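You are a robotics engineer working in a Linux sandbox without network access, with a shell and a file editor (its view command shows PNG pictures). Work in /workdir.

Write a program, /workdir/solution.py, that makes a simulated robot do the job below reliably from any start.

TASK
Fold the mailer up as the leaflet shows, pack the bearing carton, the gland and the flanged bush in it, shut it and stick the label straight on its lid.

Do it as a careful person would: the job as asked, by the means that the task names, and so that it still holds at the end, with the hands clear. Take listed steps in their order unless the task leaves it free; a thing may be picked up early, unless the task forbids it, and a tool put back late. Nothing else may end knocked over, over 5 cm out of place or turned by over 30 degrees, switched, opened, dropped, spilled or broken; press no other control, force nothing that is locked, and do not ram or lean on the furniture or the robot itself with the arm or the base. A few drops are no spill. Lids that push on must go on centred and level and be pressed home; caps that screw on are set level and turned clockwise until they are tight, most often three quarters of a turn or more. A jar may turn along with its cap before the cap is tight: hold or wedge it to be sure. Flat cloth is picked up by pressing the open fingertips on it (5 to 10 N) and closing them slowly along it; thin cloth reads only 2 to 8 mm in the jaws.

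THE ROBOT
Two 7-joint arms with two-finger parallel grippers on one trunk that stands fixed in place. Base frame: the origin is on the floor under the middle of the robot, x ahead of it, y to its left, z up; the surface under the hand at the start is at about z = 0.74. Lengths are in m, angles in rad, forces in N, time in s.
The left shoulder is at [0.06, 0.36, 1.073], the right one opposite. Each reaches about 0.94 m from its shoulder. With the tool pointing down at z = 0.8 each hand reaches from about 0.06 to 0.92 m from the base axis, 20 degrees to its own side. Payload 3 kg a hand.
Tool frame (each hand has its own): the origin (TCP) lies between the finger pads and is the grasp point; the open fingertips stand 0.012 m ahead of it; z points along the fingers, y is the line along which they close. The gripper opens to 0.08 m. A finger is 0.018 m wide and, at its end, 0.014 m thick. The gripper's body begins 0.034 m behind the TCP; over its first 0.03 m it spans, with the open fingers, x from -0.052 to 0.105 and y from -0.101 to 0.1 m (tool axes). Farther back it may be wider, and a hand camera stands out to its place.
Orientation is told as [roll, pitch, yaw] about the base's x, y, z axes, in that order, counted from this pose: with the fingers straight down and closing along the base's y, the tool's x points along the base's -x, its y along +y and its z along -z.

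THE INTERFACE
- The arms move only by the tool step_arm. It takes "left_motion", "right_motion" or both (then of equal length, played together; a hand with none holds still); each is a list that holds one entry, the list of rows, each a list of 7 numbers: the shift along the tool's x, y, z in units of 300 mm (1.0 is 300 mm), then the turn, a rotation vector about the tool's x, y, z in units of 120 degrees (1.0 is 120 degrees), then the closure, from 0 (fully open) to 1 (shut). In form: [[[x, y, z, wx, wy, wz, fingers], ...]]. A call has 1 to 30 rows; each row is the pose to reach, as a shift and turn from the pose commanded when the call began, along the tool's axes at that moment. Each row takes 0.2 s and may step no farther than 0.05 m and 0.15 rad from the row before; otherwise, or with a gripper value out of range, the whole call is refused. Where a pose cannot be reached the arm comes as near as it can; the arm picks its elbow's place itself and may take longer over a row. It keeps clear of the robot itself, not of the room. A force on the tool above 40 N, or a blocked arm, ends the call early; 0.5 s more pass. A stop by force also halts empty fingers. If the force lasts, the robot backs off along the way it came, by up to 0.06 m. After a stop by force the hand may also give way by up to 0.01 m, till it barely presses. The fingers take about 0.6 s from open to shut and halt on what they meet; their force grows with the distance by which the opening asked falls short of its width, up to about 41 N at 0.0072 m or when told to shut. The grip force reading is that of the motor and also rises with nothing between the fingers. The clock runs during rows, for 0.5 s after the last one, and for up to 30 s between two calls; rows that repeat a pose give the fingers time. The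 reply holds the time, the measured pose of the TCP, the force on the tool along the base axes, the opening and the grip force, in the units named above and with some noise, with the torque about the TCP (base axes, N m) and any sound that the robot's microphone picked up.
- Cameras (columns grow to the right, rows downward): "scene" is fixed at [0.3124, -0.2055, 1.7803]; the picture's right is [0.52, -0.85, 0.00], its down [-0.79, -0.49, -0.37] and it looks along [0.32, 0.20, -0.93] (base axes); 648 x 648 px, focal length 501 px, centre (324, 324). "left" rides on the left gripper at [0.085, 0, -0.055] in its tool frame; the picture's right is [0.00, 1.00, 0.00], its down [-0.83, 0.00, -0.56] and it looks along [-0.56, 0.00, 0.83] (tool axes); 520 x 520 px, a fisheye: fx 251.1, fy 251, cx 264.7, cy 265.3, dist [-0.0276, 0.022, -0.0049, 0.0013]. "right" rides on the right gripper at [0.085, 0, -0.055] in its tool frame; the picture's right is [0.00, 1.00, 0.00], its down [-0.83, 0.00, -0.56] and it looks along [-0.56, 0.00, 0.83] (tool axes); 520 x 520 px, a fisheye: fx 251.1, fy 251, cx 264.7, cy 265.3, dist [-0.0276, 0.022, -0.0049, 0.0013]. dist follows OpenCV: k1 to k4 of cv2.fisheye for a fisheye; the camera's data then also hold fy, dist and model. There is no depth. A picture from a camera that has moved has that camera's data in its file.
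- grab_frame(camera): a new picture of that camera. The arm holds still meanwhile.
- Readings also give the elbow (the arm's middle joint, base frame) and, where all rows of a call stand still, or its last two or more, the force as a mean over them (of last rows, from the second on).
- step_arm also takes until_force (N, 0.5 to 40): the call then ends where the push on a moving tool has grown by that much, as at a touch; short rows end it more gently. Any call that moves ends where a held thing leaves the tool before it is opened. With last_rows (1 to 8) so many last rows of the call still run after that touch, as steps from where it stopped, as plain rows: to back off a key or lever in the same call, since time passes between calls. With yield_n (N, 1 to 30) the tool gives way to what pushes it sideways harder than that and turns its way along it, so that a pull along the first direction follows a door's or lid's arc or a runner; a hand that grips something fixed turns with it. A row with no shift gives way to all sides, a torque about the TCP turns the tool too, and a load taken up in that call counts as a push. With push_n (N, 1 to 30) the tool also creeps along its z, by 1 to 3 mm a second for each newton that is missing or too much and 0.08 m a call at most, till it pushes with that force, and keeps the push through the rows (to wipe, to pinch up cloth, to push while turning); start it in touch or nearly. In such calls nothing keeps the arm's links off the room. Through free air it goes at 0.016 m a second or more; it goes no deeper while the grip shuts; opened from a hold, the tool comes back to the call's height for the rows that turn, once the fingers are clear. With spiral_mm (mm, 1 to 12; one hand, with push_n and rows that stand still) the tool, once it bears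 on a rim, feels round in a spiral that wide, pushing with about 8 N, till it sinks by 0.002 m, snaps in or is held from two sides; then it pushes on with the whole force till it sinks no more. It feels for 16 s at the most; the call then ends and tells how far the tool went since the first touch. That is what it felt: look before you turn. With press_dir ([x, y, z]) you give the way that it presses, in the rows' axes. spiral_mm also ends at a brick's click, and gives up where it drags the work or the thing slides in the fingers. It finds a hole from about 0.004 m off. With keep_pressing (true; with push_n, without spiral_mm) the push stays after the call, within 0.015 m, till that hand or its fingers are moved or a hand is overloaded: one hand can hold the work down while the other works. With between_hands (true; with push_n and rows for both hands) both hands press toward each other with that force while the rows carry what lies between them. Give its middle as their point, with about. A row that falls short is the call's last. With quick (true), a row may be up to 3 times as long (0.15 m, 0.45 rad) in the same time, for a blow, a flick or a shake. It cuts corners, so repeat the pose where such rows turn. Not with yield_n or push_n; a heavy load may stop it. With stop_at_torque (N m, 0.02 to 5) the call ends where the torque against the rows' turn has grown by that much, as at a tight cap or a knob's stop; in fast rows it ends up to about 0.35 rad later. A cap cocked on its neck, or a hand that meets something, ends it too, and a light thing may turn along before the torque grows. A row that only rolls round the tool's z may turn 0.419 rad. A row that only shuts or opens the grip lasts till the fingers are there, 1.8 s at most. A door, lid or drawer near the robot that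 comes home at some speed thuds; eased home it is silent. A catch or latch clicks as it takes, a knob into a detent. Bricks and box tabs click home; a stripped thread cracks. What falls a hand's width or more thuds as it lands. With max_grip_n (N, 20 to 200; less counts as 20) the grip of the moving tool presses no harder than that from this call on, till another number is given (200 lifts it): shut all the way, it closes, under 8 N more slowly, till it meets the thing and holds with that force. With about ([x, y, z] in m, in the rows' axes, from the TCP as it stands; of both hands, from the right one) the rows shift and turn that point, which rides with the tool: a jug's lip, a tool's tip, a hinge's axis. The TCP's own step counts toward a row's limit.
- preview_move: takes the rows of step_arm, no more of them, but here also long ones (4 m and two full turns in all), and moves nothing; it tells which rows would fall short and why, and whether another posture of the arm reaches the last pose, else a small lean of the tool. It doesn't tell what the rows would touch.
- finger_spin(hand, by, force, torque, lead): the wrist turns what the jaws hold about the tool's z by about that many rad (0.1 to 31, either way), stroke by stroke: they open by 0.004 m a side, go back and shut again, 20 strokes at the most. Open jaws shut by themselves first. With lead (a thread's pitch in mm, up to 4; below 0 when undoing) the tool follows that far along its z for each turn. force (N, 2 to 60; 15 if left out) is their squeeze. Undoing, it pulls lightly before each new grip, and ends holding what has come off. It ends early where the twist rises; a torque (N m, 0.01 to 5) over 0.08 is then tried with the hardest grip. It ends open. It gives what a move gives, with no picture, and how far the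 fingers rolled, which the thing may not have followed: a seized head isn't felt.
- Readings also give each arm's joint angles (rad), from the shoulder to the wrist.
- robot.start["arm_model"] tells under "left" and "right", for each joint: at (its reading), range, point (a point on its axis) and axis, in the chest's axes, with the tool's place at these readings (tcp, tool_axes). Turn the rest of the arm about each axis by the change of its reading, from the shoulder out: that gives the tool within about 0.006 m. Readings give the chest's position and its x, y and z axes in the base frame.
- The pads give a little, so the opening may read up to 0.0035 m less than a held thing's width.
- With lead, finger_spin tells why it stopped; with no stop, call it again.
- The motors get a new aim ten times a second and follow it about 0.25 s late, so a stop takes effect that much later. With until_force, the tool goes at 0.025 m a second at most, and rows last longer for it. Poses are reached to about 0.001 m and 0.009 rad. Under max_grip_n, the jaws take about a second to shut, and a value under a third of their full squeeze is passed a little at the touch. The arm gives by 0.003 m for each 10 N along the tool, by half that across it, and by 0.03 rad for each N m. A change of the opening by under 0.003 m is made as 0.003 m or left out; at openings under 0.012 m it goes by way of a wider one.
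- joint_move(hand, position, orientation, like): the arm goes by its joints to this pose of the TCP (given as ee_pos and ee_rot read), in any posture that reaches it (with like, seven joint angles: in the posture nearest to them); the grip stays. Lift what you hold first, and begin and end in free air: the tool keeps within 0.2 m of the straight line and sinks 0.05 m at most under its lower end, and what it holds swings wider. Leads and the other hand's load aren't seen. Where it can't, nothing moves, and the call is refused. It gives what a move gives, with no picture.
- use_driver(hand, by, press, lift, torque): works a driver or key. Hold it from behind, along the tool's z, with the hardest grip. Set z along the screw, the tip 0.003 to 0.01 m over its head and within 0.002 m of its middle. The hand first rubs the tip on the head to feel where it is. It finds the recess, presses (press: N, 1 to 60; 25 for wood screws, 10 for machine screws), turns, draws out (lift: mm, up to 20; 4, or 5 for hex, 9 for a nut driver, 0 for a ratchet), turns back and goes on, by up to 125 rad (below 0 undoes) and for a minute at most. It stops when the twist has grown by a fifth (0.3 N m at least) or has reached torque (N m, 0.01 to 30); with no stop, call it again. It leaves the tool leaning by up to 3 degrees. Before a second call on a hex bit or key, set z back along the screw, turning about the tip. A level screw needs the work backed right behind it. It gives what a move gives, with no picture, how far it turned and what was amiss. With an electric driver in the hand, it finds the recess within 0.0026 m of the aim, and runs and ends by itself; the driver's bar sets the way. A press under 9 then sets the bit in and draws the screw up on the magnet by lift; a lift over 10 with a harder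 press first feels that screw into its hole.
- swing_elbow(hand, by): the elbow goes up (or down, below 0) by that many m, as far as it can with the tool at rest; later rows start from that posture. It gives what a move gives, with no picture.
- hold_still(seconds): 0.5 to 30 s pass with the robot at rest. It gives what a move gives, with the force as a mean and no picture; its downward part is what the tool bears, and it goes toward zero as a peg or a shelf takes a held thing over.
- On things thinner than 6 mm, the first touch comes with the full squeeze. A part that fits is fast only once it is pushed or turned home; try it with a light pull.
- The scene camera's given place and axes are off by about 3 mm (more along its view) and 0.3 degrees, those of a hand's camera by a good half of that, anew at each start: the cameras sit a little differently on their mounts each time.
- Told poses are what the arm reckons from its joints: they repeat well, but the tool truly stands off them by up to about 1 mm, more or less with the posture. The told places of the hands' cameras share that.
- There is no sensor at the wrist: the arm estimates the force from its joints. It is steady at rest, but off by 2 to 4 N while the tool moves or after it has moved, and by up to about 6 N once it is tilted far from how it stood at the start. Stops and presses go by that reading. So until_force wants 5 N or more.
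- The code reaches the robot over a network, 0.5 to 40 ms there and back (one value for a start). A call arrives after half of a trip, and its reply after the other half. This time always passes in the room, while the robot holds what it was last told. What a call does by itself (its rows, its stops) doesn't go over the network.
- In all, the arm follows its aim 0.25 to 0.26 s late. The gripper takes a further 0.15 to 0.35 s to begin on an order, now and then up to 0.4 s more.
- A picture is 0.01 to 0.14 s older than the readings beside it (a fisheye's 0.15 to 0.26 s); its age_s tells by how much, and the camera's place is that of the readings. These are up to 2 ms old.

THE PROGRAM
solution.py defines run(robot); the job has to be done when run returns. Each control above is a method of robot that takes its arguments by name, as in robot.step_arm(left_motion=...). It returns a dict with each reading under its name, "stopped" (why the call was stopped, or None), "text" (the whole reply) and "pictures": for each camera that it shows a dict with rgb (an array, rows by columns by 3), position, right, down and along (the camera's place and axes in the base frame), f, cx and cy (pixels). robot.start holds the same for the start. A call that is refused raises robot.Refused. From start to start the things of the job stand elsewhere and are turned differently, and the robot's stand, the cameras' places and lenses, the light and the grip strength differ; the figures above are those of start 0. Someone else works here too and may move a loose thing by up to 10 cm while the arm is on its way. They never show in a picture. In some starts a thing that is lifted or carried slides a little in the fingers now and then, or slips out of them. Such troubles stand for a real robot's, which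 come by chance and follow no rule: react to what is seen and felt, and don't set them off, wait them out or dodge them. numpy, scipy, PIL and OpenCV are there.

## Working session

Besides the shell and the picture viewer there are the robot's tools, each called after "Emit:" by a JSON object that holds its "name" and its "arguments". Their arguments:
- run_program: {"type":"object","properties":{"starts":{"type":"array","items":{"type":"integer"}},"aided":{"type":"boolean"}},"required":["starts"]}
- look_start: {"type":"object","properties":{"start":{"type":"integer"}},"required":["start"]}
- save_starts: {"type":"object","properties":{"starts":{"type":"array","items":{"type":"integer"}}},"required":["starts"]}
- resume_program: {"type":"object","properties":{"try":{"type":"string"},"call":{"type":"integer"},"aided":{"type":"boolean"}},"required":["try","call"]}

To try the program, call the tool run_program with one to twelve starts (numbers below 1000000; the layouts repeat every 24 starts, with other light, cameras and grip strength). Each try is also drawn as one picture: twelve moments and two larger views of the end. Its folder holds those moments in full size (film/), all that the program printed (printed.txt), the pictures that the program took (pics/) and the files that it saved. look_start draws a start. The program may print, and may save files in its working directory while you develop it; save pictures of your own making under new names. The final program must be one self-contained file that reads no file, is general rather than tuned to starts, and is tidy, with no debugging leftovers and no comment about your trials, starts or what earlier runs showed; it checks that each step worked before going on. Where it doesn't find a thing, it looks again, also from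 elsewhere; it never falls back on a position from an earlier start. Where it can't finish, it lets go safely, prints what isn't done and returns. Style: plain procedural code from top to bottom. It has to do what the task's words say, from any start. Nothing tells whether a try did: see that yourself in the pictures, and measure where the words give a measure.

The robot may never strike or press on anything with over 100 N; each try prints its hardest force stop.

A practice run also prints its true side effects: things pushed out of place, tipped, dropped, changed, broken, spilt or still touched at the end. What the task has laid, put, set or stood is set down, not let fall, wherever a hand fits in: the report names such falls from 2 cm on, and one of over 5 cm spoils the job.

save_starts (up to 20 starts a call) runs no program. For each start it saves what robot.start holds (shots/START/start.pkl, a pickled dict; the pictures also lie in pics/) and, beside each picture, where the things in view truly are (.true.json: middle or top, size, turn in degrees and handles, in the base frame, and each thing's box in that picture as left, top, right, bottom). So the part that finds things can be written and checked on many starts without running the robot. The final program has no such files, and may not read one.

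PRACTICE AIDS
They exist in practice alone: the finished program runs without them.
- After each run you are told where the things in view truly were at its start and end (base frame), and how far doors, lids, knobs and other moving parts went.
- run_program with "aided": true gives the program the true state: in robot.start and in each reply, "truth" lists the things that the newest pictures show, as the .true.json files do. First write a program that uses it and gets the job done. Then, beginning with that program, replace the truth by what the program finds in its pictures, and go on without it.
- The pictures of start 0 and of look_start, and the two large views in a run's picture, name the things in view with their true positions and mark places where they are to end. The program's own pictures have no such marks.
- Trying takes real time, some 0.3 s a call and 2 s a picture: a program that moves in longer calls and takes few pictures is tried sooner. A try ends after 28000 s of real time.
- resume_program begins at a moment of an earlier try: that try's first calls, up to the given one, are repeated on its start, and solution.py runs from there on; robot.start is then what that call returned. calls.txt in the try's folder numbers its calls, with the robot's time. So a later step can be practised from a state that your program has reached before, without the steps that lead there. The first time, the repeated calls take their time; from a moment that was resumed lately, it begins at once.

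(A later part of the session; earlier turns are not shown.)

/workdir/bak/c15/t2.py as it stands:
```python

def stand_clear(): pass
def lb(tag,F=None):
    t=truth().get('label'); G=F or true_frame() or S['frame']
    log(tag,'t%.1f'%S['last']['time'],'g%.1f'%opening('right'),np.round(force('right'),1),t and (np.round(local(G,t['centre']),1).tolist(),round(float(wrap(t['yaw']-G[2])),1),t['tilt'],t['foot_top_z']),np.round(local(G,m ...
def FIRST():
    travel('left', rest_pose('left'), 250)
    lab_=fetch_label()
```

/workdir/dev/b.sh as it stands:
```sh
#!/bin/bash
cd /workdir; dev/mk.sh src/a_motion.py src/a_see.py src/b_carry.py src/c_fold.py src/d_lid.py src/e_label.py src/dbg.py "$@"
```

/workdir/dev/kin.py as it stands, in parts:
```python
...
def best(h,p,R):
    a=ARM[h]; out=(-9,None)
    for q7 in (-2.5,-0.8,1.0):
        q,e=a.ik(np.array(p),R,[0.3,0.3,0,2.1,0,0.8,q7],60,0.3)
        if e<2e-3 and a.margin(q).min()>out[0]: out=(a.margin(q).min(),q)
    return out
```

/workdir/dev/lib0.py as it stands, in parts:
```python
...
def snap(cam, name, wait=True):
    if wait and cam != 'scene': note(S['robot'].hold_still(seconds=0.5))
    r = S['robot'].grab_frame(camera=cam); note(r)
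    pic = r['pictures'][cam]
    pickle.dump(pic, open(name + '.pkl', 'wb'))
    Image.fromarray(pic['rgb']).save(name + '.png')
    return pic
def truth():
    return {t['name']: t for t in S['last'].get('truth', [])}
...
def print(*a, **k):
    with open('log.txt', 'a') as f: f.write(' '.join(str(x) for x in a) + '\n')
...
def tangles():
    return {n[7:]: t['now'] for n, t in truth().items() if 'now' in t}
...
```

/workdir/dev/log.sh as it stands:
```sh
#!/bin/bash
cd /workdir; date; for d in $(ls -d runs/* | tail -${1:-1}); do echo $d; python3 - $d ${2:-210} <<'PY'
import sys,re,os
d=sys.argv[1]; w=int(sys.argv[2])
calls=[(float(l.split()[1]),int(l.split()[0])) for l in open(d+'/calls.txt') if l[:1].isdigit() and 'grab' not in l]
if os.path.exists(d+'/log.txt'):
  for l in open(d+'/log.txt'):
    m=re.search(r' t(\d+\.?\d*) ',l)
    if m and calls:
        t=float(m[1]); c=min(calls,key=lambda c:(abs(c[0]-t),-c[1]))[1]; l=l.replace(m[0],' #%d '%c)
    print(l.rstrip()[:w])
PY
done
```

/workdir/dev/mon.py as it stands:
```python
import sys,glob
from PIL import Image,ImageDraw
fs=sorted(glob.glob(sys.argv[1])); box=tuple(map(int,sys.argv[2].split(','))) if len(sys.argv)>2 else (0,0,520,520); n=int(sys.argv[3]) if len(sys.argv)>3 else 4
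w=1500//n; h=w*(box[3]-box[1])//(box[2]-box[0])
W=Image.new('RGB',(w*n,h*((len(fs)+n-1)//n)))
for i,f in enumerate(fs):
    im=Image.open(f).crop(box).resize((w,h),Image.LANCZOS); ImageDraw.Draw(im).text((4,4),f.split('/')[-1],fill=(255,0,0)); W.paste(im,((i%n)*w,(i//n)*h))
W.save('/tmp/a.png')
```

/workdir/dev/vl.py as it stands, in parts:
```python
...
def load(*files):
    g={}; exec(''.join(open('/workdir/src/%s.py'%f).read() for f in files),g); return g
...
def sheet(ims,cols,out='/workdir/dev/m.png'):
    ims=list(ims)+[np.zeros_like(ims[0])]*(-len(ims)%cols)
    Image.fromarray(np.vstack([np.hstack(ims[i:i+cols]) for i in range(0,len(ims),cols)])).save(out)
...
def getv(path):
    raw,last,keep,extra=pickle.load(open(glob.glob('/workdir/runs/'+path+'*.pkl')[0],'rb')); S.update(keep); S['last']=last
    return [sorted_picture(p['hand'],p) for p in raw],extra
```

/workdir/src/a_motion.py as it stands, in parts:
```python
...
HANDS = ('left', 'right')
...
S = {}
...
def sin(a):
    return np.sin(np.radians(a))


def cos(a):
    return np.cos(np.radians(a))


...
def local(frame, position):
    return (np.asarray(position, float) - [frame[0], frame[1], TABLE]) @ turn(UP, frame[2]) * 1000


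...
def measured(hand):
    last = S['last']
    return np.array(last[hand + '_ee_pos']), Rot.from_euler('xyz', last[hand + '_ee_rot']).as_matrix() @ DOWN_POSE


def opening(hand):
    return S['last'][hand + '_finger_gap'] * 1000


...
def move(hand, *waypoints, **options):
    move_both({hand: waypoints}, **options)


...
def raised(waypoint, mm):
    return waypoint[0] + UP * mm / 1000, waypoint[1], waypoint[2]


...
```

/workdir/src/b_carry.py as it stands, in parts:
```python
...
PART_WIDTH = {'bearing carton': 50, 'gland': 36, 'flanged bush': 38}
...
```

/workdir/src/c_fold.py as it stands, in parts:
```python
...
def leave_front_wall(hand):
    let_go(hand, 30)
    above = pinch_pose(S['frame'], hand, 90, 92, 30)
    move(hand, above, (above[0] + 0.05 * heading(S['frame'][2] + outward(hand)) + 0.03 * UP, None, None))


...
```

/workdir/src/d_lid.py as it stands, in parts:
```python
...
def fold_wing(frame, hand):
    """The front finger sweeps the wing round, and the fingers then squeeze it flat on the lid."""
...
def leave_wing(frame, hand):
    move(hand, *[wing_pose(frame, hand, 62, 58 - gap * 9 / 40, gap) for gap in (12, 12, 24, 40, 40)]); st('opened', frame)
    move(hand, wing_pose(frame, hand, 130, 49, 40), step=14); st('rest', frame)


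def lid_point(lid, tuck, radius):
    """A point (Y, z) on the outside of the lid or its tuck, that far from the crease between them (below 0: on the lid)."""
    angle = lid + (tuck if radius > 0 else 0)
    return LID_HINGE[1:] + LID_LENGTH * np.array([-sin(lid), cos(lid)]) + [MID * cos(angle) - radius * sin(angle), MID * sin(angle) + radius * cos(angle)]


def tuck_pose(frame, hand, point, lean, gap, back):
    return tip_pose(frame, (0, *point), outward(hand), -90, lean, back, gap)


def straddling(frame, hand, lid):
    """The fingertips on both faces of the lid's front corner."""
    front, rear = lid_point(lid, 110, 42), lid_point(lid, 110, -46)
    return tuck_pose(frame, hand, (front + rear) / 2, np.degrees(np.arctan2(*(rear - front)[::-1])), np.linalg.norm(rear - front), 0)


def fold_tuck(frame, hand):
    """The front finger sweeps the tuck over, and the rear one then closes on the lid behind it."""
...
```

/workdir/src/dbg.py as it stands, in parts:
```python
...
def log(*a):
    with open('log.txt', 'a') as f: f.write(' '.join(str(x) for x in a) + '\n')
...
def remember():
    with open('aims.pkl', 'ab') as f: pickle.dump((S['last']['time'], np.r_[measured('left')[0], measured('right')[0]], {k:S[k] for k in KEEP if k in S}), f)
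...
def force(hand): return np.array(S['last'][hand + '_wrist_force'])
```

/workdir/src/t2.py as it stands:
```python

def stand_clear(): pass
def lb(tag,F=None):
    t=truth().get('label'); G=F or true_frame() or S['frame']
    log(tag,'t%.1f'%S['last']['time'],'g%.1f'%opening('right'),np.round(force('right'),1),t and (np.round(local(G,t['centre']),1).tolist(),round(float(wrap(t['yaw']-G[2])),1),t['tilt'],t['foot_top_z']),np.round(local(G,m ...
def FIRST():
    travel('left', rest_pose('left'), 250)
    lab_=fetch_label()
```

```bash
cd /workdir && cat > dev/l1.sh <<'E'
#!/bin/bash
cd /workdir; python3 - runs/$1 ${2:-170} <<'PY'
import sys,re,os
d=sys.argv[1]; w=int(sys.argv[2])
calls=[(float(l.split()[1]),int(l.split()[0])) for l in open(d+'/calls.txt') if l[:1].isdigit() and 'grab' not in l]
for l in open(d+'/log.txt'):
    m=re.search(r' t(\d+\.?\d*) ',l)
    if m and calls:
        t=float(m[1]); c=min(calls,key=lambda c:(abs(c[0]-t),-c[1]))[1]; l=l.replace(m[0],' #%d '%c)
    print(l.rstrip()[:w])
PY
E
chmod +x dev/l1.sh; dev/l1.sh 127_start91 | tail -32 | grep -vE "^(behind|90|in|opened|rest)"; echo; dev/l1.sh 127_start72 | grep -E "^(straddled|lid|open |pressed|off)" | tail -8; echo; dev/l1.sh 127_start95 | tail -9; echo; dev/l1.sh 127_start82 | sed -n 8,40p | cut -c1-150
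```

```text
down #293 L(0.5 -0.5 36.4) F(-0 -1 2) g49.8 R(239.4 -25.1 232.1) F(1 1 0) g80.2 M(-1.4 -0.3 -0.5)
parts [('b', 2, -2, 11, 0), ('g', -48, -21, 11, 0), ('f', 52, -17, 12, 0)]
== STAGE done, 2 left #295 M(-1.6 -0.4 -0.4)
v38 r #309 fit 1 err(1.2 0.7 0.4) moved 2.3
taken #315 L(-74.9 -60.3 51.8) F(-3 -1 2) g3.0 R(179.6 -25.6 231.4) F(1 0 1) g80.2 M(-1.7 -1.1 -0.1)
squeezed #320 L(-75.4 -60.5 51.9) F(-4 -1 2) g3.0 R(76.6 57.4 133.2) F(3 -4 -0) g4.6 M(-2.2 -1.2 -0.2)
squeezed #327 L(-75.9 58.0 133.5) F(-4 -2 2) g5.7 R(76.3 57.4 133.3) F(0 -3 -2) g4.6 M(-3.1 -0.2 -0.4)
70 #331 L(0.3 59.8 189.3) F(1 3 6) g76.0 R(75.1 56.0 133.3) F(0 -8 1) g4.6 M(-5.0 0.9 -1.0)
110 #332 L(0.9 57.3 160.2) F(0 -1 5) g76.4 R(75.8 57.6 133.1) F(-0 -4 -0) g4.6 M(-5.5 1.8 -1.9)
straddled #333 L(0.6 48.8 163.2) F(-1 4 6) g51.7 R(75.8 56.8 133.0) F(1 -5 -2) g4.6 M(-5.7 1.6 -1.9)
lid 32 #336 L(0.9 -1.2 142.1) F(0 0 7) g52.8 R(143.5 48.5 132.5) F(-0 -2 -1) g40.7 M(-6.0 -0.6 -1.3)
lid 50 #337 L(1.0 -20.9 120.1) F(-1 1 5) g53.2 R(143.4 48.6 132.5) F(1 -2 -0) g40.7 M(-6.1 -0.5 -1.3)
lid 64 #338 L(1.0 -31.7 98.6) F(1 -1 4) g53.2 R(143.6 48.6 132.5) F(1 -3 -1) g40.7 M(-5.7 -0.1 -1.0)
open #339 L(0.7 -43.0 100.9) F(-1 1 4) g73.7 R(143.5 48.6 132.5) F(1 -3 -1) g40.7 M(-5.9 -2.1 -0.7)
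lid 90 #340 L(0.9 -49.5 83.0) F(-2 -4 11) g79.8 R(143.5 48.6 132.6) F(1 -2 -1) g40.7 M(-5.9 -3.3 -0.7)
pressed #341 L(1.0 -49.5 81.8) F(-2 -6 16) g79.8 R(143.5 48.5 132.6) F(1 -2 -0) g40.7 M(-5.9 -3.4 -0.6)
off #342 L(0.6 -49.5 160.0) F(0 -1 0) g80.2 R(143.5 48.7 132.5) F(-0 -2 -1) g40.7 M(-6.0 -3.9 -0.5)
v39 lr #344 fit 62/12/13 err(1.0 0.2 -0.1) moved 8.3 fw=81/? lfe=85/90 lid=49/48 t=90/56 lw=95/91 rw=95/103
parts [('b', 3, -2, 11, 0), ('g', -49, -24, 11, 0), ('f', 52, -22, 12, 0)]
TROUBLE the lid did not stay shut
trouble #344 L(-174.3 -22.6 231.4) F(1 -1 2) g80.2 R(184.7 -19.0 231.8) F(-0 1 -1) g79.4 M(-1.0 -0.2 0.1)

straddled #301 L(-0.7 49.2 162.3) F(-1 7 3) g54.0 R(76.5 57.4 133.3) F(-1 -4 4) g4.8 M(-2.9 3.2 -1.4)
lid 32 #304 L(-0.3 -0.9 140.5) F(1 1 3) g53.6 R(144.8 49.0 133.1) F(-2 -1 4) g39.8 M(-3.8 1.9 -1.5)
lid 50 #305 L(-0.1 -20.9 118.4) F(1 -1 4) g54.0 R(144.7 49.1 133.1) F(-3 1 3) g39.8 M(-3.6 1.9 -1.3)
lid 64 #306 L(-0.1 -31.6 97.6) F(2 -4 4) g53.8 R(144.8 49.0 133.2) F(-3 0 2) g39.8 M(-3.3 2.7 -0.9)
open #307 L(-0.3 -42.2 99.7) F(2 1 2) g76.8 R(144.7 49.1 133.1) F(-3 0 2) g39.8 M(-3.1 -0.7 -0.9)
lid 90 #308 L(-0.4 -49.4 80.4) F(1 -2 4) g79.6 R(144.7 49.0 133.2) F(-3 -0 2) g39.8 M(-2.8 -2.4 -0.8)
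pressed #309 L(-0.2 -49.4 77.7) F(1 -2 4) g79.6 R(144.7 49.0 133.2) F(-3 0 2) g39.8 M(-2.8 -2.4 -0.8)
off #310 L(-0.8 -49.9 158.9) F(-0 -2 -2) g79.6 R(144.7 49.0 133.1) F(-3 -0 2) g39.8 M(-2.9 -2.3 -0.8)

== STAGE done, 1 left #334 M(-0.4 -0.1 0.1)
v37 label 1.00 [  0.497  -0.521 -87.282] err(-0.9 1.0 -0.3)
left on feeder 1.00 [-0.4 49.3  0. ]
label taken #353 g0.4 ([610.7, 89.8, 75.0], 7.8, 0, [0.815, 0.816]) 91.2
v39 label 0.34 [  0.537  -0.52  -84.145] err(-0.3 -11.3 -0.1)
v40 label 0.55 [   0.747   -0.177 -119.92 ] err(-319.2 233.2 -35.9)
v41 label 0.66 [  0.521  -0.522 -85.842] err(-0.1 -26.7 -1.8)
TROUBLE the label was not found
trouble #366 L(-336.7 -6.1 241.8) F(1 -0 0) g79.9 R(487.0 215.7 302.2) F(-0 -0 0) g79.6 M(-0.3 -0.5 -0.2)

plan 26.4 [35, 27]
v06 gland 1.06 [ 0.501  0.498 25.353] err(2.7 0.8 0) tilt 0
gripped gland #16 L(382.5 250.1 18.8) F(2 1 2) g35.7 M(-0.3 1.3 0.0)
parked gland #18 L(441.4 270.2 18.8) F(1 2 -1) g35.7 M(-0.4 1.2 0.1)
v07 gland 0.99 [ 0.503  0.559 24.354] err(2.6 0.4 0) tilt 0
v08 flanged bush 1.19 [0.555 0.431 0.   ] err(0.3 0.4 0) tilt 0
gripped flanged bush #29 L(339.4 175.4 18.8) F(2 1 0) g26.9 M(-0.4 1.1 0.0)
parked flanged bush #31 L(402.1 148.7 19.2) F(2 -0 -0) g26.9 M(-0.4 1.1 0.1)
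v09 flanged bush 1.27 [0.602 0.48  0.   ] err(0.1 -0.2 0) tilt 0
hold {'left': (1, 'notch', 0), 'right': (-1, 'notch', 90)} 35
v10 lr #38 fit 0 err(0.0 -0.2 -0.1) moved 1.3
down #42 L(148.2 143.4 13.0) F(1 0 2) g0.0 R(-143.2 138.0 12.5) F(1 0 1) g0.0 M(-0.5 1.1 0.1)
STOP stopped in row 7 (left hand): the force on the tool passed its limit at 81 N (the readings [] [[0.012, 0.604, 0.209, 2.176, -0.312, 0.393, -1.412
slid #44 L(53.3 -73.6 14.3) F(-1 -1 0) g0.0 R(111.5 178.8 13.0) F(-1 0 0) g0.0 M(-44.8 84.5 -103.6)
v11 lr #49 fit 203 err(-57.8 67.3 -24.3) moved 152.6  VISION OFF
v12 lr #49 fit 0 err(-0.1 -1.1 -0.0) moved 152.6
plan 24.1 [24, 27]
v13 bearing carton 0.82 [ 0.687  0.4   33.086] err(2.8 1.5 0) tilt 0
gripped bearing carton #59 L(288.1 23.9 19.3) F(2 2 2) g49.8 M(0.1 1.1 -0.0)
parked bearing carton #61 L(308.5 27.0 19.3) F(1 -1 1) g49.8 M(0.1 1.1 -0.0)
v14 bearing carton 0.88 [0.682 0.42  5.669] err(3.0 -0.2 -0) tilt 0
hold {'left': (1, 'notch', 0), 'right': (-1, 'notch', 90)} 24
v15 lr #68 fit 0 err(-0.2 -0.7 -0.0) moved 1.2
down #72 L(148.5 142.4 13.2) F(0 0 3) g0.0 R(-143.6 138.0 12.6) F(1 -1 -0) g0.0 M(0.1 1.2 -0.0)
STOP stopped in row 23 (left hand): the force on the tool passed its limit at 53 N (the reading [] [[0.675, 0.592, -0.012, 2.183, 0.023, 0.372, 0.539]
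slid #74 L(135.4 132.0 13.4) F(1 -2 0) g0.0 R(-125.7 132.2 13.3) F(-2 0 -1) g0.0 M(-3.9 -1.3 -1.9)
v16 lr #80 fit 0 err(-1.3 -0.6 -0.1) moved 14.6
hold {'left': (-1, 'front', 270), 'right': (1, 'back', 0)} 27
v17 lr #84 fit 0 err(-0.3 0.3 -0.0) moved 1.3
down #88 L(-172.5 -77.0 13.5) F(-0 -2 2) g0.0 R(168.7 81.3 13.5) F(-1 -1 0) g0.0 M(1.2 0.5 0.0)
slid #91 L(-165.1 -69.2 13.7) F(-1 0 1) g0.0 R(160.0 73.7 13.8) F(-1 2 -1) g0.0 M(-0.0 3.5 -1.3)
v18 lr #95 fit 0 err(-0.2 0.7 0.0) moved 7.1
v19 lr #99 fit 0 err(-1.0 -0.5 -0.3) moved 0.7
```

```bash
cd /workdir && ls runs/127_start91/film runs/127_start91/pics | tr '\n' ' ' | tail -c 700; python3 - <<'E'
exec(open('/workdir/dev/vl.py').read())
P,_=getv('127_start91/v39'); Q,_=getv('127_start91/v38')
sheet([cv2.resize(p['rgb'][60:420,60:460],None,fx=1.3,fy=1.3) for p in Q+P],3)
print({k:(v['centre'],v['size'],v.get('foot_top_z')) for k,v in truth().items() if k in PART_WIDTH})
E
```

```text
ight.json 101_right.png 117_left.json 117_left.png 148_right.json 148_right.png 162_right.json 162_right.png 186_left.json 186_left.png 200_left.json 200_left.png 213_left.json 213_left.png 223_left.json 223_left.png 236_left.json 236_left.png 260_right.json 260_right.png 270_right.json 270_right.png 281_right.json 281_right.png 287_left.json 287_left.png 292_right.json 292_right.png 297_right.json 297_right.png 305_left.json 305_left.png 310_right.json 310_right.png 315_right.json 315_right.png 323_left.json 323_left.png 328_right.json 328_right.png 333_right.json 333_right.png 353_right.json 353_right.png 390_left.json 390_left.png 391_right.json 391_right.png 392_scene.json 392_scene.png {'bearing carton': ([0.484, 0.085, 0.751], [0.05, 0.05, 0.017], [0.743, 0.76]), 'gland': ([0.464, 0.135, 0.751], [0.036, 0.042, 0.016], [0.743, 0.759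]), 'flanged bush': ([0.469, 0.035, 0.752], [0.038, 0.038, 0.018], [0.743, 0.761])}
```

View /workdir/dev/m.png

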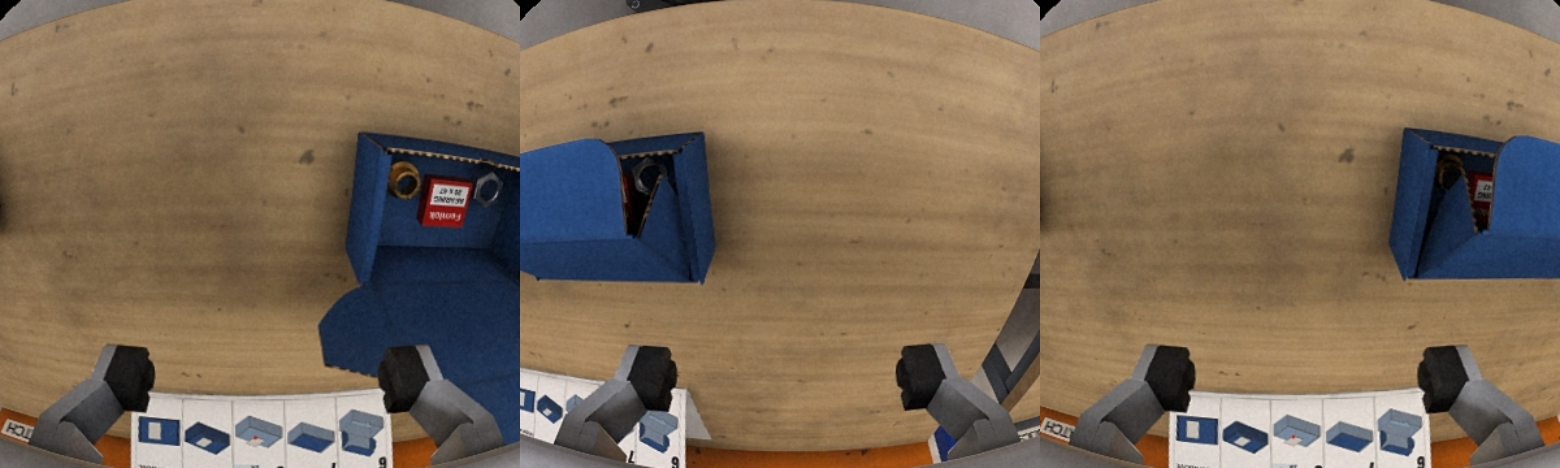

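```bash
cd /workdir && sed -n 310,318p runs/127_start91/calls.txt | cut -c1-60; cat > src/t1.py <<'E'
def stand_clear(): pass
STOP_AT=1
_st=st
def st(tag,F,hands=HANDS):
    if tag.startswith(('lid','open','press','stradd','off','110','70','squeezed')) and tag!='opened':
        snap('scene'); A=tangles()
        if tag.startswith(('lid 6','lid 5','open','press')): snap('right','L_%d'%(10*S['last']['time']))
        l,t=A.get('lid',0)+A.get('back wall',90)-90,A.get('tuck flap',0)
        tag+=' [lid %.1f tuck %.1f fw %.1f tip %.1f %.1f]'%(l,t,A.get('front wall',0),59+65*cos(A.get('back wall',90))-114.6*sin(l)-58.3*sin(l+t),66.6+114.6*cos(l)+58.3*cos(l+t))
        _st(tag,F,['left'])
    else: remember()
def FIRST():
    frame = S['frame']
    fold_wing(frame, 'right')
    leave_front_wall('left')
    fold_wing(frame, 'left')
    leave_wing(frame, 'left')
    fold_tuck(frame, 'left')
    leave_wing(frame, 'right')
    hand='left'
    def pressing(lid, lean, gap=80):
        return tuck_pose(frame, hand, lid_point(lid, 0, -46), lean, gap, gap / 2)
    for lids in ((8, 16, 24, 32), (38, 44, 50), (55,), (60,),( 64,)):
        move(hand, *[straddling(frame, hand, lid) for lid in lids], step=9, swing=4); st('lid %d' % lids[-1], frame)
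    move(hand, pressing(65, 20, 60), pressing(67, 10, 76), step=4, swing=4); st('open', frame)
    move(hand, *[pressing(lid, 0) for lid in (74, 80, 86, 90)], step=5, swing=4); st('lid 90', frame)
    move(hand, raised(pressing(90, 0), -3), step=1); st('pressed', frame)
    move(hand, raised(pressing(90, 0), 80), step=10); st('off', frame)
E
dev/b.sh src/t1.py
```

```text
310 528.4 s grab_frame
311 530.0 s step_arm
312 531.2 s step_arm
313 532.3 s step_arm
314 534.9 s step_arm
315 535.8 s step_arm
316 539.9 s step_arm
317 540.8 s step_arm
318 543.0 s step_arm
```

Emit:
{"name": "resume_program", "arguments": {"try": "127_start91", "call": 315, "aided": true}}

```text
start 91: the program ran to its end; ended at 597 s after 56 calls; force stops 0; side effects: none; picture: runs/128_start91/film.png
truly, at the start (base frame, m): mailer middle [0.47, -0.128, 0.741], turned -120.0 degrees; bearing carton middle [0.584, 0.121, 0.748], turned -116.0 degrees; mailer inside top [0.474, -0.13, 0.743], turned -120.0 degrees; gland middle [0.633, 0.205, 0.748], turned -59.0 degrees; flanged bush middle [0.646, 0.306, 0.749], turned -64.0 degrees; label middle [0.406, -0.497, 0.815], turned -77.0 degrees; mailer lid middle [0.628, -0.217, 0.741], turned to -0.0 degrees (shut 90.0, open 0.0); mailer tuck flap middle [0.703, -0.26, 0.741], turned to -0.0 degrees (shut 90.0, open 0.0); mailer right lid wing middle [0.574, -0.314, 0.741], turned to 0.0 degrees (shut 90.0, open 0.0); mailer back wall middle [0.55, -0.173, 0.741], turned to -0.0 degrees (shut 90.0, open 0.0); mailer left lid wing middle [0.683, -0.121, 0.741], turned to 0.0 degrees (shut 90.0, open 0.0); mailer right back ear middle [0.489, -0.278, 0.741], turned to 0.0 degrees (shut 90.0, open 0.0); mailer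 left back ear middle [0.608, -0.067, 0.741], turned to 0.0 degrees (shut 90.0, open 0.0); mailer right outer wall middle [0.406, -0.242, 0.741], turned to -0.0 degrees (shut 90.0, open 0.0); leaflet middle [0.912, -0.096, 0.873], turned -87.0 degrees; mailer right wall top middle [0.388, -0.273, 0.741], turned to 0.0 degrees (shut 90.0, open 0.0)
truly, at the end (base frame, m): mailer middle [0.483, 0.091, 0.741], turned -89.0 degrees; bearing carton middle [0.479, 0.089, 0.751], turned -89.0 degrees; mailer inside top [0.487, 0.091, 0.743], turned -89.0 degrees; gland middle [0.457, 0.14, 0.751], turned -28.0 degrees; flanged bush middle [0.46, 0.039, 0.752], turned -58.0 degrees; mailer right wall top middle [0.484, -0.004, 0.807], turned to 89.2 degrees (shut 90.0, open 0.0); mailer lid middle [0.483, 0.091, 0.804], turned to 91.1 degrees (shut 90.0, open 0.0); mailer right back ear middle [0.516, -0.004, 0.772], turned to 89.5 degrees (shut 90.0, open 0.0); mailer right outer wall middle [0.484, -0.008, 0.774], turned to 89.6 degrees (shut 90.0, open 0.0); mailer right inner wall middle [0.484, -0.001, 0.775], turned to 90.2 degrees (shut 90.0, open 0.0); mailer right lid wing middle [0.484, 0.009, 0.781], turned to 103.2 degrees (shut 90.0, open 0.0); mailer front wall middle [0.423, 0.09, 0.774], turned to 89.2 degrees (shut 90.0, open 0.0); mailer tuck flap middle [0.426, 0.09, 0.773], turned to 88.5 degrees (shut 90.0, open 0.0); mailer right front ear middle [0.451, -0.005, 0.773], turned to 89.5 degrees (shut 90.0, open 0.0); mailer left wall top middle [0.482, 0.186, 0.807], turned to 89.6 degrees (shut 90.0, open 0.0); mailer left lid wing middle [0.482, 0.177, 0.78], turned to 91.0 degrees (shut 90.0, open 0.0)
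truly, parts that move: mailer lid turns from 90 (shut) to 0 (open) degrees: -0 at the start, -2.5 to 91.1 on the way, 91.1 at the end; mailer tuck flap turns from 90 (shut) to 0 (open) degrees: -0 at the start, -0 to 110.9 on the way, 88.5 at the end; mailer right lid wing turns from 90 (shut) to 0 (open) degrees: 0 at the start, 0 to 172 on the way, 103.2 at the end; mailer back wall turns from 90 (shut) to 0 (open) degrees: -0 at the start, -0 to 91.2 on the way, 91.2 at the end; mailer left lid wing turns from 90 (shut) to 0 (open) degrees: 0 at the start, 0 to 172 on the way, 91 at the end; mailer right back ear turns from 90 (shut) to 0 (open) degrees: 0 at the start, 0 to 172 on the way, 89.5 at the end; mailer left back ear turns from 90 (shut) to 0 (open) degrees: 0 at the start, 0 to 172 on the way, 89.5 at the end; mailer right outer wall turns from 90 (shut) to 0 (open) degrees: -0 at the start, -0 to 90.4 on the way, 89.6 at the end
The mailer is folded, packed, shut and labelled.
```

```bash
cd /workdir && dev/log.sh 1 170; python3 dev/mon.py "$(ls -d runs/* | tail -1)/L_*.png" 60,0,460,400 4
```

```text
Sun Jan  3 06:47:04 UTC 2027
runs/128_start91
squeezed [lid -0.7 tuck 0.0 fw 89.1 tip 61.1 239.5] #320 L(-75.3 -60.4 52.0) F(-4 -1 2) g3.0 M(-2.2 -1.2 -0.2)
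squeezed [lid -0.2 tuck 0.0 fw 0.0 tip 59.6 239.5] #328 L(-75.7 57.6 133.0) F(-5 -2 2) g5.7 M(-3.1 -0.2 -0.4)
70 [lid 1.8 tuck 62.9 fw 0.0 tip 2.7 206.1] #333 L(0.7 59.8 189.2) F(-1 4 5) g76.0 M(-5.0 1.1 -1.0)
110 [lid 0.5 tuck 105.4 fw 0.0 tip 2.2 165.2] #335 L(0.6 57.0 160.3) F(1 -1 7) g76.4 M(-5.3 2.5 -1.8)
STOP stopped in row 5 (left hand): the held thing left the tool; the commanded pose is now the  [] [[-0.408, 0.918, 1.051, 1.677, -0.356, 1.536, -0.773], [0.03, 0.543, 0.
straddled [lid 0.6 tuck 108.6 fw 0.0 tip 2.4 162.0] #338 L(0.3 47.6 161.9) F(0 1 5) g52.4 M(-5.5 1.2 -1.7)
lid 32 [lid 31.3 tuck 110.8 fw 89.5 tip -37.7 118.5] #342 L(-0.3 -1.0 140.9) F(2 2 4) g52.4 M(-6.2 0.8 -1.3)
lid 50 [lid 49.5 tuck 110.9 fw 89.5 tip -49.1 86.1] #346 L(0.1 -20.9 118.8) F(-1 -0 6) g52.8 M(-5.8 0.9 -0.9)
lid 55 [lid 54.6 tuck 110.5 fw 89.5 tip -50.8 76.6] #350 L(0.1 -25.3 111.7) F(-0 -2 6) g52.8 M(-5.7 0.9 -1.0)
lid 60 [lid 59.5 tuck 110.0 fw 89.5 tip -51.7 67.4] #354 L(-0.0 -29.0 104.2) F(3 -2 5) g52.8 M(-5.5 1.1 -0.8)
lid 64 [lid 64.6 tuck 108.9 fw 89.5 tip -52.5 57.8] #358 L(-0.4 -31.3 97.7) F(-0 -2 4) g52.4 M(-5.4 2.4 -0.7)
open [lid 65.0 tuck 104.1 fw 88.7 tip -57.2 57.8] #362 L(0.2 -42.9 100.2) F(1 2 4) g76.4 M(-4.9 -2.5 -0.8)
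lid 90 [lid 89.2 tuck 90.5 fw 89.1 tip -55.9 9.9] #364 L(-0.3 -49.5 79.9) F(-1 -1 3) g80.2 M(-4.9 -3.4 -0.7)
pressed [lid 91.1 tuck 88.5 fw 89.2 tip -56.0 6.1] #368 L(-0.2 -49.6 77.8) F(-1 -2 5) g79.8 M(-4.9 -3.4 -0.7)
off [lid 91.1 tuck 88.5 fw 89.2 tip -56.0 6.1] #370 L(-0.4 -49.6 159.6) F(0 -0 0) g80.2 M(-4.9 -3.4 -0.7)
```

```bash
cd /workdir && python3 - <<'E'
s=open('src/t1.py').read()
i=s.index("    fold_wing(frame, 'right')"); j=s.index("    hand='left'")
s=s[:i]+s[j:]
i=s.index("    for lids in"); j=s.index("    move(hand, pressing(65")
s=s[:i]+"    st('lid 64',frame)\n"+s[j:]
open('src/t2.py','w').write(s)
E
dev/b.sh src/t2.py
```

```text
(no output)
```

Emit:
{"name": "resume_program", "arguments": {"try": "127_start91", "call": 338, "aided": true}}

```text
start 91: the program ran to its end; ended at 590 s after 15 calls; force stops 0; side effects: none; picture: runs/129_start91/film.png
truly, at the start (base frame, m): mailer middle [0.47, -0.128, 0.741], turned -120.0 degrees; bearing carton middle [0.584, 0.121, 0.748], turned -116.0 degrees; mailer inside top [0.474, -0.13, 0.743], turned -120.0 degrees; gland middle [0.633, 0.205, 0.748], turned -59.0 degrees; flanged bush middle [0.646, 0.306, 0.749], turned -64.0 degrees; label middle [0.406, -0.497, 0.815], turned -77.0 degrees; mailer lid middle [0.628, -0.217, 0.741], turned to -0.0 degrees (shut 90.0, open 0.0); mailer tuck flap middle [0.703, -0.26, 0.741], turned to -0.0 degrees (shut 90.0, open 0.0); mailer right lid wing middle [0.574, -0.314, 0.741], turned to 0.0 degrees (shut 90.0, open 0.0); mailer back wall middle [0.55, -0.173, 0.741], turned to -0.0 degrees (shut 90.0, open 0.0); mailer left lid wing middle [0.683, -0.121, 0.741], turned to 0.0 degrees (shut 90.0, open 0.0);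 mailer right back ear middle [0.489, -0.278, 0.741], turned to 0.0 degrees (shut 90.0, open 0.0); mailer left back ear middle [0.608, -0.067, 0.741], turned to 0.0 degrees (shut 90.0, open 0.0); mailer right outer wall middle [0.406, -0.242, 0.741], turned to -0.0 degrees (shut 90.0, open 0.0); leaflet middle [0.912, -0.096, 0.873], turned -87.0 degrees; mailer right wall top middle [0.388, -0.273, 0.741], turned to 0.0 degrees (shut 90.0, open 0.0)
truly, at the end (base frame, m): mailer middle [0.484, 0.091, 0.741], turned -89.0 degrees; mailer tuck flap middle [0.424, 0.09, 0.87], turned to 54.5 degrees (shut 90.0, open 0.0); mailer lid middle [0.496, 0.092, 0.842], turned to 50.1 degrees (shut 90.0, open 0.0); mailer right lid wing middle [0.483, 0.01, 0.824], turned to 103.2 degrees (shut 90.0, open 0.0); mailer right wall top middle [0.485, -0.004, 0.807], turned to 89.2 degrees (shut 90.0, open 0.0); mailer right back ear middle [0.517, -0.003, 0.772], turned to 89.5 degrees (shut 90.0, open 0.0); mailer right outer wall middle [0.485, -0.007, 0.774], turned to 89.6 degrees (shut 90.0, open 0.0); mailer right inner wall middle [0.485, 0.0, 0.775], turned to 90.2 degrees (shut 90.0, open 0.0); mailer front wall middle [0.425, 0.09, 0.774], turned to 90.9 degrees (shut 90.0, open 0.0); mailer left lid wing middle [0.48, 0.178, 0.824], turned to 90.9 degrees (shut 90.0, open 0.0); mailer left wall top middle [0.482, 0.187, 0.807], turned to 89.6 degrees (shut 90.0, open 0.0); mailer back wall middle [0.542, 0.092, 0.774], turned to 91.2 degrees (shut 90.0, open 0.0); mailer left outer wall middle [0.482, 0.19, 0.774], turned to 89.6 degrees (shut 90.0, open 0.0); leaflet middle [0.912, -0.096, 0.873], turned -87.0 degrees; label feeder middle [0.448, -0.488, 0.777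], turned -77.0 degrees
truly, parts that move: mailer lid turns from 90 (shut) to 0 (open) degrees: -0 at the start, -2.5 to 86.5 on the way, 50.1 at the end; mailer tuck flap turns from 90 (shut) to 0 (open) degrees: -0 at the start, -0 to 112.1 on the way, 54.5 at the end; mailer right lid wing turns from 90 (shut) to 0 (open) degrees: 0 at the start, 0 to 172 on the way, 103.2 at the end; mailer back wall turns from 90 (shut) to 0 (open) degrees: -0 at the start, -0 to 91.2 on the way, 91.2 at the end; mailer left lid wing turns from 90 (shut) to 0 (open) degrees: 0 at the start, 0 to 172 on the way, 90.9 at the end; mailer right back ear turns from 90 (shut) to 0 (open) degrees: 0 at the start, 0 to 89.5 on the way, 89.5 at the end; mailer left back ear turns from 90 (shut) to 0 (open) degrees: 0 at the start, 0 to 0 on the way, 0 at the end; mailer right outer wall turns from 90 (shut) to 0 (open) degrees: -0 at the start, -0 to 89.6 on the way, 89.6 at the end
The mailer is folded, packed, shut and labelled.
```

```bash
cd /workdir && dev/log.sh 1 170; python3 dev/mon.py "$(ls -d runs/* | tail -1)/L_*.png" 60,0,460,400 4
```

```text
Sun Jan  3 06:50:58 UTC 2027
runs/129_start91
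lid 64 [lid 62.5 tuck 111.6 fw 89.5 tip -50.0 61.5] #340 L(0.7 -31.3 98.4) F(1 -2 3) g52.8 M(-5.7 0.0 -0.8)
open [lid 65.1 tuck 74.5 fw 89.4 tip -84.1 70.5] #344 L(0.6 -42.1 100.5) F(-1 -1 4) g76.0 M(-5.8 -1.6 -0.6)
lid 90 [lid 87.0 tuck 53.9 fw 90.5 tip -93.6 27.4] #346 L(0.9 -49.6 83.0) F(-0 -2 10) g79.8 M(-5.4 -2.5 -0.5)
pressed [lid 87.6 tuck 51.4 fw 91.2 tip -95.1 27.4] #350 L(1.3 -49.4 81.8) F(-2 -3 15) g79.8 M(-5.4 -2.5 -0.5)
off [lid 51.3 tuck 54.5 fw 90.9 tip -87.9 122.4] #352 L(0.5 -49.6 160.3) F(0 -1 -1) g80.2 M(-5.6 -2.6 -0.5)
```

```bash
cd /workdir && python3 - <<'E'
import sys; sys.path.insert(0,'dev'); from ed import *
old1="move(hand, pressing(65, 20, 60), pressing(67, 10, 76), step=4, swing=4)"; new1="move(hand, pressing(68, 20, 53), pressing(72, 10, 53), step=4, swing=4)"
old2="move(hand, *[pressing(lid, 0) for lid in (74, 80, 86, 90)]"; new2="move(hand, *[pressing(lid, 0) for lid in (78, 82, 86, 90)]"
for f in ('d_lid','t2'):
    sub(f,old1,new1); sub(f,old2,new2)
E
dev/b.sh src/t2.py
```

```text
(no output)
```

Emit:
{"name": "resume_program", "arguments": {"try": "127_start91", "call": 338, "aided": true}}

```text
start 91: the program ran to its end; ended at 590 s after 15 calls; force stops 0; side effects: none; picture: runs/130_start91/film.png
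truly, at the start (base frame, m): mailer middle [0.47, -0.128, 0.741], turned -120.0 degrees; bearing carton middle [0.584, 0.121, 0.748], turned -116.0 degrees; mailer inside top [0.474, -0.13, 0.743], turned -120.0 degrees; gland middle [0.633, 0.205, 0.748], turned -59.0 degrees; flanged bush middle [0.646, 0.306, 0.749], turned -64.0 degrees; label middle [0.406, -0.497, 0.815], turned -77.0 degrees; mailer lid middle [0.628, -0.217, 0.741], turned to -0.0 degrees (shut 90.0, open 0.0); mailer tuck flap middle [0.703, -0.26, 0.741], turned to -0.0 degrees (shut 90.0, open 0.0); mailer right lid wing middle [0.574, -0.314, 0.741], turned to 0.0 degrees (shut 90.0, open 0.0); mailer back wall middle [0.55, -0.173, 0.741], turned to -0.0 degrees (shut 90.0, open 0.0); mailer left lid wing middle [0.683, -0.121, 0.741], turned to 0.0 degrees (shut 90.0, open 0.0); mailer right back ear middle [0.489, -0.278, 0.741], turned to 0.0 degrees (shut 90.0, open 0.0); mailer left back ear middle [0.608, -0.067, 0.741], turned to 0.0 degrees (shut 90.0, open 0.0); mailer right outer wall middle [0.406, -0.242, 0.741], turned to -0.0 degrees (shut 90.0, open 0.0); leaflet middle [0.912, -0.096, 0.873], turned -87.0 degrees; mailer right wall top middle [0.388, -0.273, 0.741], turned to 0.0 degrees (shut 90.0, open 0.0)
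truly, at the end (base frame, m): mailer middle [0.484, 0.091, 0.741], turned -89.0 degrees; mailer right wall top middle [0.485, -0.004, 0.807], turned to 89.2 degrees (shut 90.0, open 0.0); mailer lid middle [0.484, 0.091, 0.805], turned to 90.1 degrees (shut 90.0, open 0.0); mailer right outer wall middle [0.485, -0.007, 0.774], turned to 89.6 degrees (shut 90.0, open 0.0); mailer right inner wall middle [0.485, 0.0, 0.775], turned to 90.2 degrees (shut 90.0, open 0.0); mailer tuck flap middle [0.427, 0.091, 0.775], turned to 89.5 degrees (shut 90.0, open 0.0); mailer front wall middle [0.424, 0.091, 0.774], turned to 89.2 degrees (shut 90.0, open 0.0); mailer left wall top middle [0.482, 0.187, 0.807], turned to 89.6 degrees (shut 90.0, open 0.0); mailer left lid wing middle [0.483, 0.178, 0.781], turned to 90.9 degrees (shut 90.0, open 0.0); mailer left front ear middle [0.449, 0.186, 0.773], turned to 89.5 degrees (shut 90.0, open 0.0); mailer back wall middle [0.542, 0.092, 0.774], turned to 91.1 degrees (shut 90.0, open 0.0); mailer left inner wall middle [0.482, 0.183, 0.775], turned to 89.8 degrees (shut 90.0, open 0.0); mailer left outer wall middle [0.482, 0.19, 0.774], turned to 89.6 degrees (shut 90.0, open 0.0); leaflet middle [0.912, -0.096, 0.873], turned -87.0 degrees; label feeder middle [0.448, -0.488, 0.777], turned -77.0 degrees
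truly, parts that move: mailer lid turns from 90 (shut) to 0 (open) degrees: -0 at the start, -0 to 90.1 on the way, 90.1 at the end; mailer tuck flap turns from 90 (shut) to 0 (open) degrees: -0 at the start, -0 to 111.6 on the way, 89.5 at the end; mailer right lid wing turns from 90 (shut) to 0 (open) degrees: 0 at the start, 0 to 103.3 on the way, 103.2 at the end; mailer back wall turns from 90 (shut) to 0 (open) degrees: -0 at the start, -0 to 91.2 on the way, 91.1 at the end; mailer left lid wing turns from 90 (shut) to 0 (open) degrees: 0 at the start, 0 to 90.9 on the way, 90.9 at the end; mailer right back ear turns from 90 (shut) to 0 (open) degrees: 0 at the start, 0 to 0 on the way, 0 at the end; mailer left back ear turns from 90 (shut) to 0 (open) degrees: 0 at the start, 0 to 0 on the way, 0 at the end; mailer right outer wall turns from 90 (shut) to 0 (open) degrees: -0 at the start, -0 to 89.6 on the way, 89.6 at the end
The mailer is folded, packed, shut and labelled.
```

```bash
cd /workdir && dev/log.sh 1 170; sed -n 335,366p runs/127_start95/calls.txt | awk '{printf "%s:%s ", $1, substr($4,1,4)}'; ls runs/127_start95/*.png; python3 - <<'E'
exec(open('/workdir/dev/vl.py').read())
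P=[getv('127_start95/v%d'%i)[0][0] for i in (37,38,39)]
sheet([p['rgb'] for p in P],3)
E
```

```text
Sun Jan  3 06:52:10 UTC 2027
runs/130_start91
lid 64 [lid 62.5 tuck 111.6 fw 89.5 tip -50.0 61.5] #340 L(0.7 -31.3 98.4) F(1 -2 3) g52.8 M(-5.7 -0.0 -0.8)
open [lid 69.9 tuck 103.7 fw 89.4 tip -56.5 48.0] #344 L(0.5 -33.1 98.3) F(0 -1 5) g52.8 M(-5.5 0.7 -0.8)
lid 90 [lid 88.7 tuck 92.0 fw 89.3 tip -56.1 10.9] #346 L(1.2 -49.6 81.5) F(0 -1 6) g79.4 M(-5.7 -2.6 -0.6)
pressed [lid 91.2 tuck 89.6 fw 89.2 tip -56.0 5.9] #350 L(0.9 -49.5 78.8) F(1 0 6) g79.4 M(-5.7 -2.6 -0.6)
off [lid 91.2 tuck 89.5 fw 89.2 tip -56.1 5.9] #352 L(0.2 -50.0 160.0) F(-0 -1 1) g79.8 M(-5.7 -2.6 -0.6)
335:grab 336:grab 337:step 338:step 339:step 340:hold 341:grab 342:step 343:step 344:step 345:step 346:step 347:step 348:step 349:step 350:step 351:hold 352:grab 353:hold 354:grab 355:step 356:step 357:step 358:step 359:step 360:hold 361:grab 362:step 363:hold 364:grab 365:step 366:hold runs/127_start95/film.png
runs/127_start95/label_taken.png
runs/127_start95/trouble.png
```

View /workdir/dev/m.png

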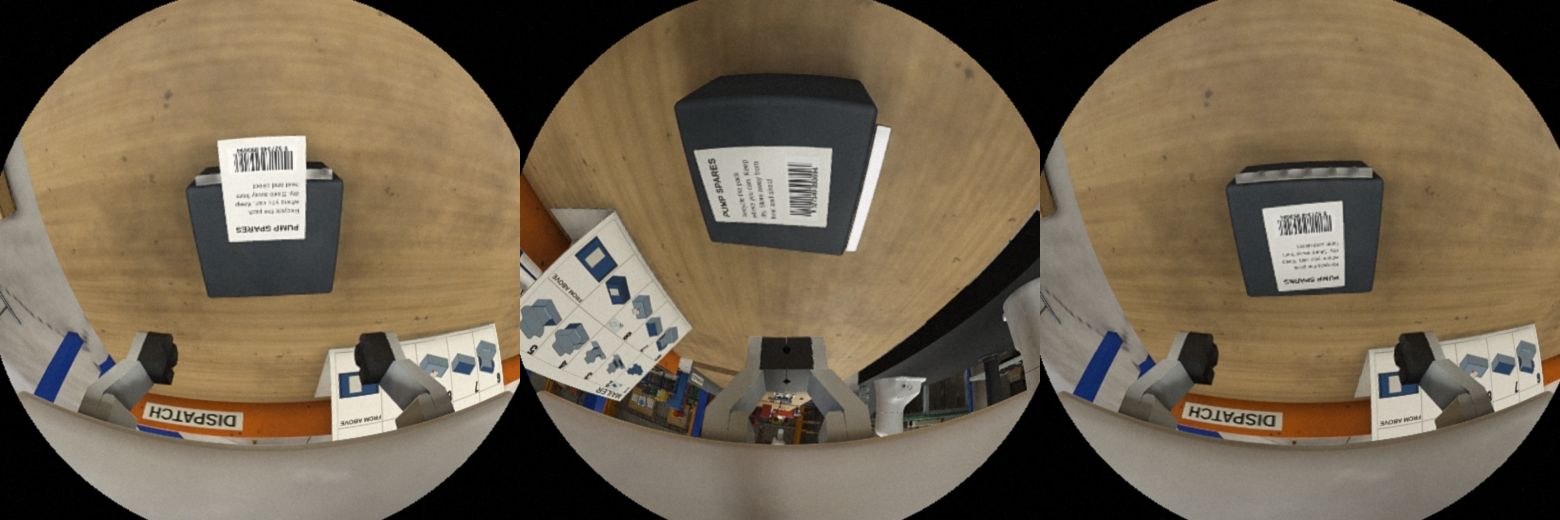

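```bash
cd /workdir && cat > src/t3.py <<'E'
def stand_clear(): pass
def lb(tag,F=None):
    F=F or S['frame']; snap('right','L_%05d'%(10*S['last']['time'])); t=truth().get('label')
    log(tag,'t%.1f'%S['last']['time'],'R',np.round(local(F,measured('right')[0]),1),np.round(force('right')),'g%.1f'%opening('right'),t and (np.round(local(F,t['centre']),1).tolist(),t['tilt'],t['foot_top_z'])); remember()
def FIRST():
    lb('now',S['label'])
E
cat >> src/t3.py <<'E'
def recall():
    f=open('/workdir/runs/127_start95/aims.pkl','rb')
    while True:
        try: t,p,a=pickle.load(f)
        except EOFError: break
        if t<=S['last']['time']: best=a
    best.pop('aim'); S.update(best)
E
dev/b.sh src/t3.py
```

```text
(no output)
```

Emit:
{"name": "resume_program", "arguments": {"try": "127_start95", "call": 346, "aided": true}}

```text
start 95: the program crashed; ended at 613 s after 2 calls; force stops 0; side effects: none; picture: runs/131_start95/film.png
truly, at the start (base frame, m): mailer middle [0.43, -0.171, 0.741], turned -68.0 degrees; bearing carton middle [0.467, 0.119, 0.748], turned 156.0 degrees; mailer inside top [0.433, -0.17, 0.743], turned -68.0 degrees; gland middle [0.359, 0.158, 0.748], turned -62.0 degrees; flanged bush middle [0.305, 0.226, 0.749], turned -11.0 degrees; label middle [0.496, -0.522, 0.815], turned -87.0 degrees; mailer left lid wing middle [0.555, 0.001, 0.741], turned to 0.0 degrees (shut 90.0, open 0.0); mailer left back ear middle [0.467, -0.025, 0.741], turned to 0.0 degrees (shut 90.0, open 0.0); mailer right back ear middle [0.559, -0.249, 0.741], turned to 0.0 degrees (shut 90.0, open 0.0); mailer right inner wall middle [0.507, -0.358, 0.741], turned to 0.0 degrees (shut 90.0, open 0.0); mailer right wall top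 middle [0.493, -0.326, 0.741], turned to 0.0 degrees (shut 90.0, open 0.0); label feeder middle [0.539, -0.52, 0.777], turned -87.0 degrees; mailer right lid wing middle [0.64, -0.204, 0.741], turned to 0.0 degrees (shut 90.0, open 0.0); mailer right outer wall middle [0.48, -0.292, 0.741], turned to -0.0 degrees (shut 90.0, open 0.0); mailer tuck flap middle [0.677, -0.069, 0.741], turned to -0.0 degrees (shut 90.0, open 0.0); mailer lid middle [0.597, -0.102, 0.741], turned to -0.0 degrees (shut 90.0, open 0.0)
truly, at the end (base frame, m): mailer middle [0.477, 0.094, 0.741], turned -92.0 degrees; bearing carton middle [0.473, 0.093, 0.751], turned 178.0 degrees; mailer inside top [0.481, 0.094, 0.743], turned -92.0 degrees; gland middle [0.452, 0.145, 0.751], turned -92.0 degrees; flanged bush middle [0.452, 0.043, 0.752], turned 22.0 degrees; label middle [0.548, -0.519, 0.815], turned -84.0 degrees; label feeder middle [0.539, -0.52, 0.777], turned -87.0 degrees; mailer left wall top middle [0.48, 0.189, 0.807], turned to 88.5 degrees (shut 90.0, open 0.0); mailer left outer wall middle [0.48, 0.193, 0.774], turned to 89.6 degrees (shut 90.0, open 0.0); mailer left front ear middle [0.447, 0.19, 0.773], turned to 89.5 degrees (shut 90.0, open 0.0); mailer left inner wall middle [0.48, 0.186, 0.775], turned to 90.8 degrees (shut 90.0, open 0.0); mailer left lid wing middle [0.481, 0.181, 0.78], turned to 90.7 degrees (shut 90.0, open 0.0); mailer left back ear middle [0.512, 0.188, 0.772], turned to 89.5 degrees (shut 90.0, open 0.0); mailer lid middle [0.478, 0.094, 0.804], turned to 91.2 degrees (shut 90.0, open 0.0); mailer front wall middle [0.418, 0.096, 0.774], turned to 89.2 degrees (shut 90.0, open 0.0); mailer tuck flap middle [0.421, 0.096, 0.773], turned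 to 88.4 degrees (shut 90.0, open 0.0)
truly, parts that move: mailer left lid wing turns from 90 (shut) to 0 (open) degrees: 0 at the start, 0 to 172 on the way, 90.7 at the end; mailer left back ear turns from 90 (shut) to 0 (open) degrees: 0 at the start, 0 to 172 on the way, 89.5 at the end; mailer right back ear turns from 90 (shut) to 0 (open) degrees: 0 at the start, 0 to 172 on the way, 89.5 at the end; mailer right inner wall turns from 90 (shut) to 0 (open) degrees: 0 at the start, 0 to 107.3 on the way, 90.4 at the end; mailer right wall top turns from 90 (shut) to 0 (open) degrees: 0 at the start, 0 to 89.2 on the way, 89 at the end; mailer right lid wing turns from 90 (shut) to 0 (open) degrees: 0 at the start, 0 to 172 on the way, 103.2 at the end; mailer right outer wall turns from 90 (shut) to 0 (open) degrees: -0 at the start, -0 to 90.4 on the way, 89.6 at the end; mailer tuck flap turns from 90 (shut) to 0 (open) degrees: -0 at the start, -0 to 112 on the way, 88.4 at the end
Traceback (most recent call last):
  File "solution.py", line 1543, in run
    del steps[0]; stage(steps)
                  ~~~~~^^^^^^^
  File "solution.py", line 1618, in stage
    S['todo']=len(steps); np.save('room.npy',S['room'].astype(np.float16)); st('== STAGE done, %d left'%len(steps),S['frame'],[])
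                                             ~^^^^^^^^
KeyError: 'room'
```

```bash
cd /workdir && dev/log.sh 1 170; sed -n 341,351p runs/127_start95/calls.txt | tr '\n' ' '; python3 dev/mon.py "$(ls -d runs/* | tail -1)/L_*.png" 60,60,460,460 1
```

```text
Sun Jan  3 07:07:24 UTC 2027
runs/131_start95
now #347 R [ -1.5 -13.8 100.4] [ 1. -1.  0.] g16.2 ([-0.0, 52.2, 75.0], 0, [0.815, 0.816])
341 598.7 s grab_frame 342 603.0 s step_arm 343 604.7 s step_arm 344 606.4 s step_arm 345 608.1 s step_arm 346 611.7 s step_arm 347 613.4 s step_arm 348 615.3 s step_arm 349 617.8 s step_arm 350 618.6 s step_arm 351 619.6 s hold_still 
```

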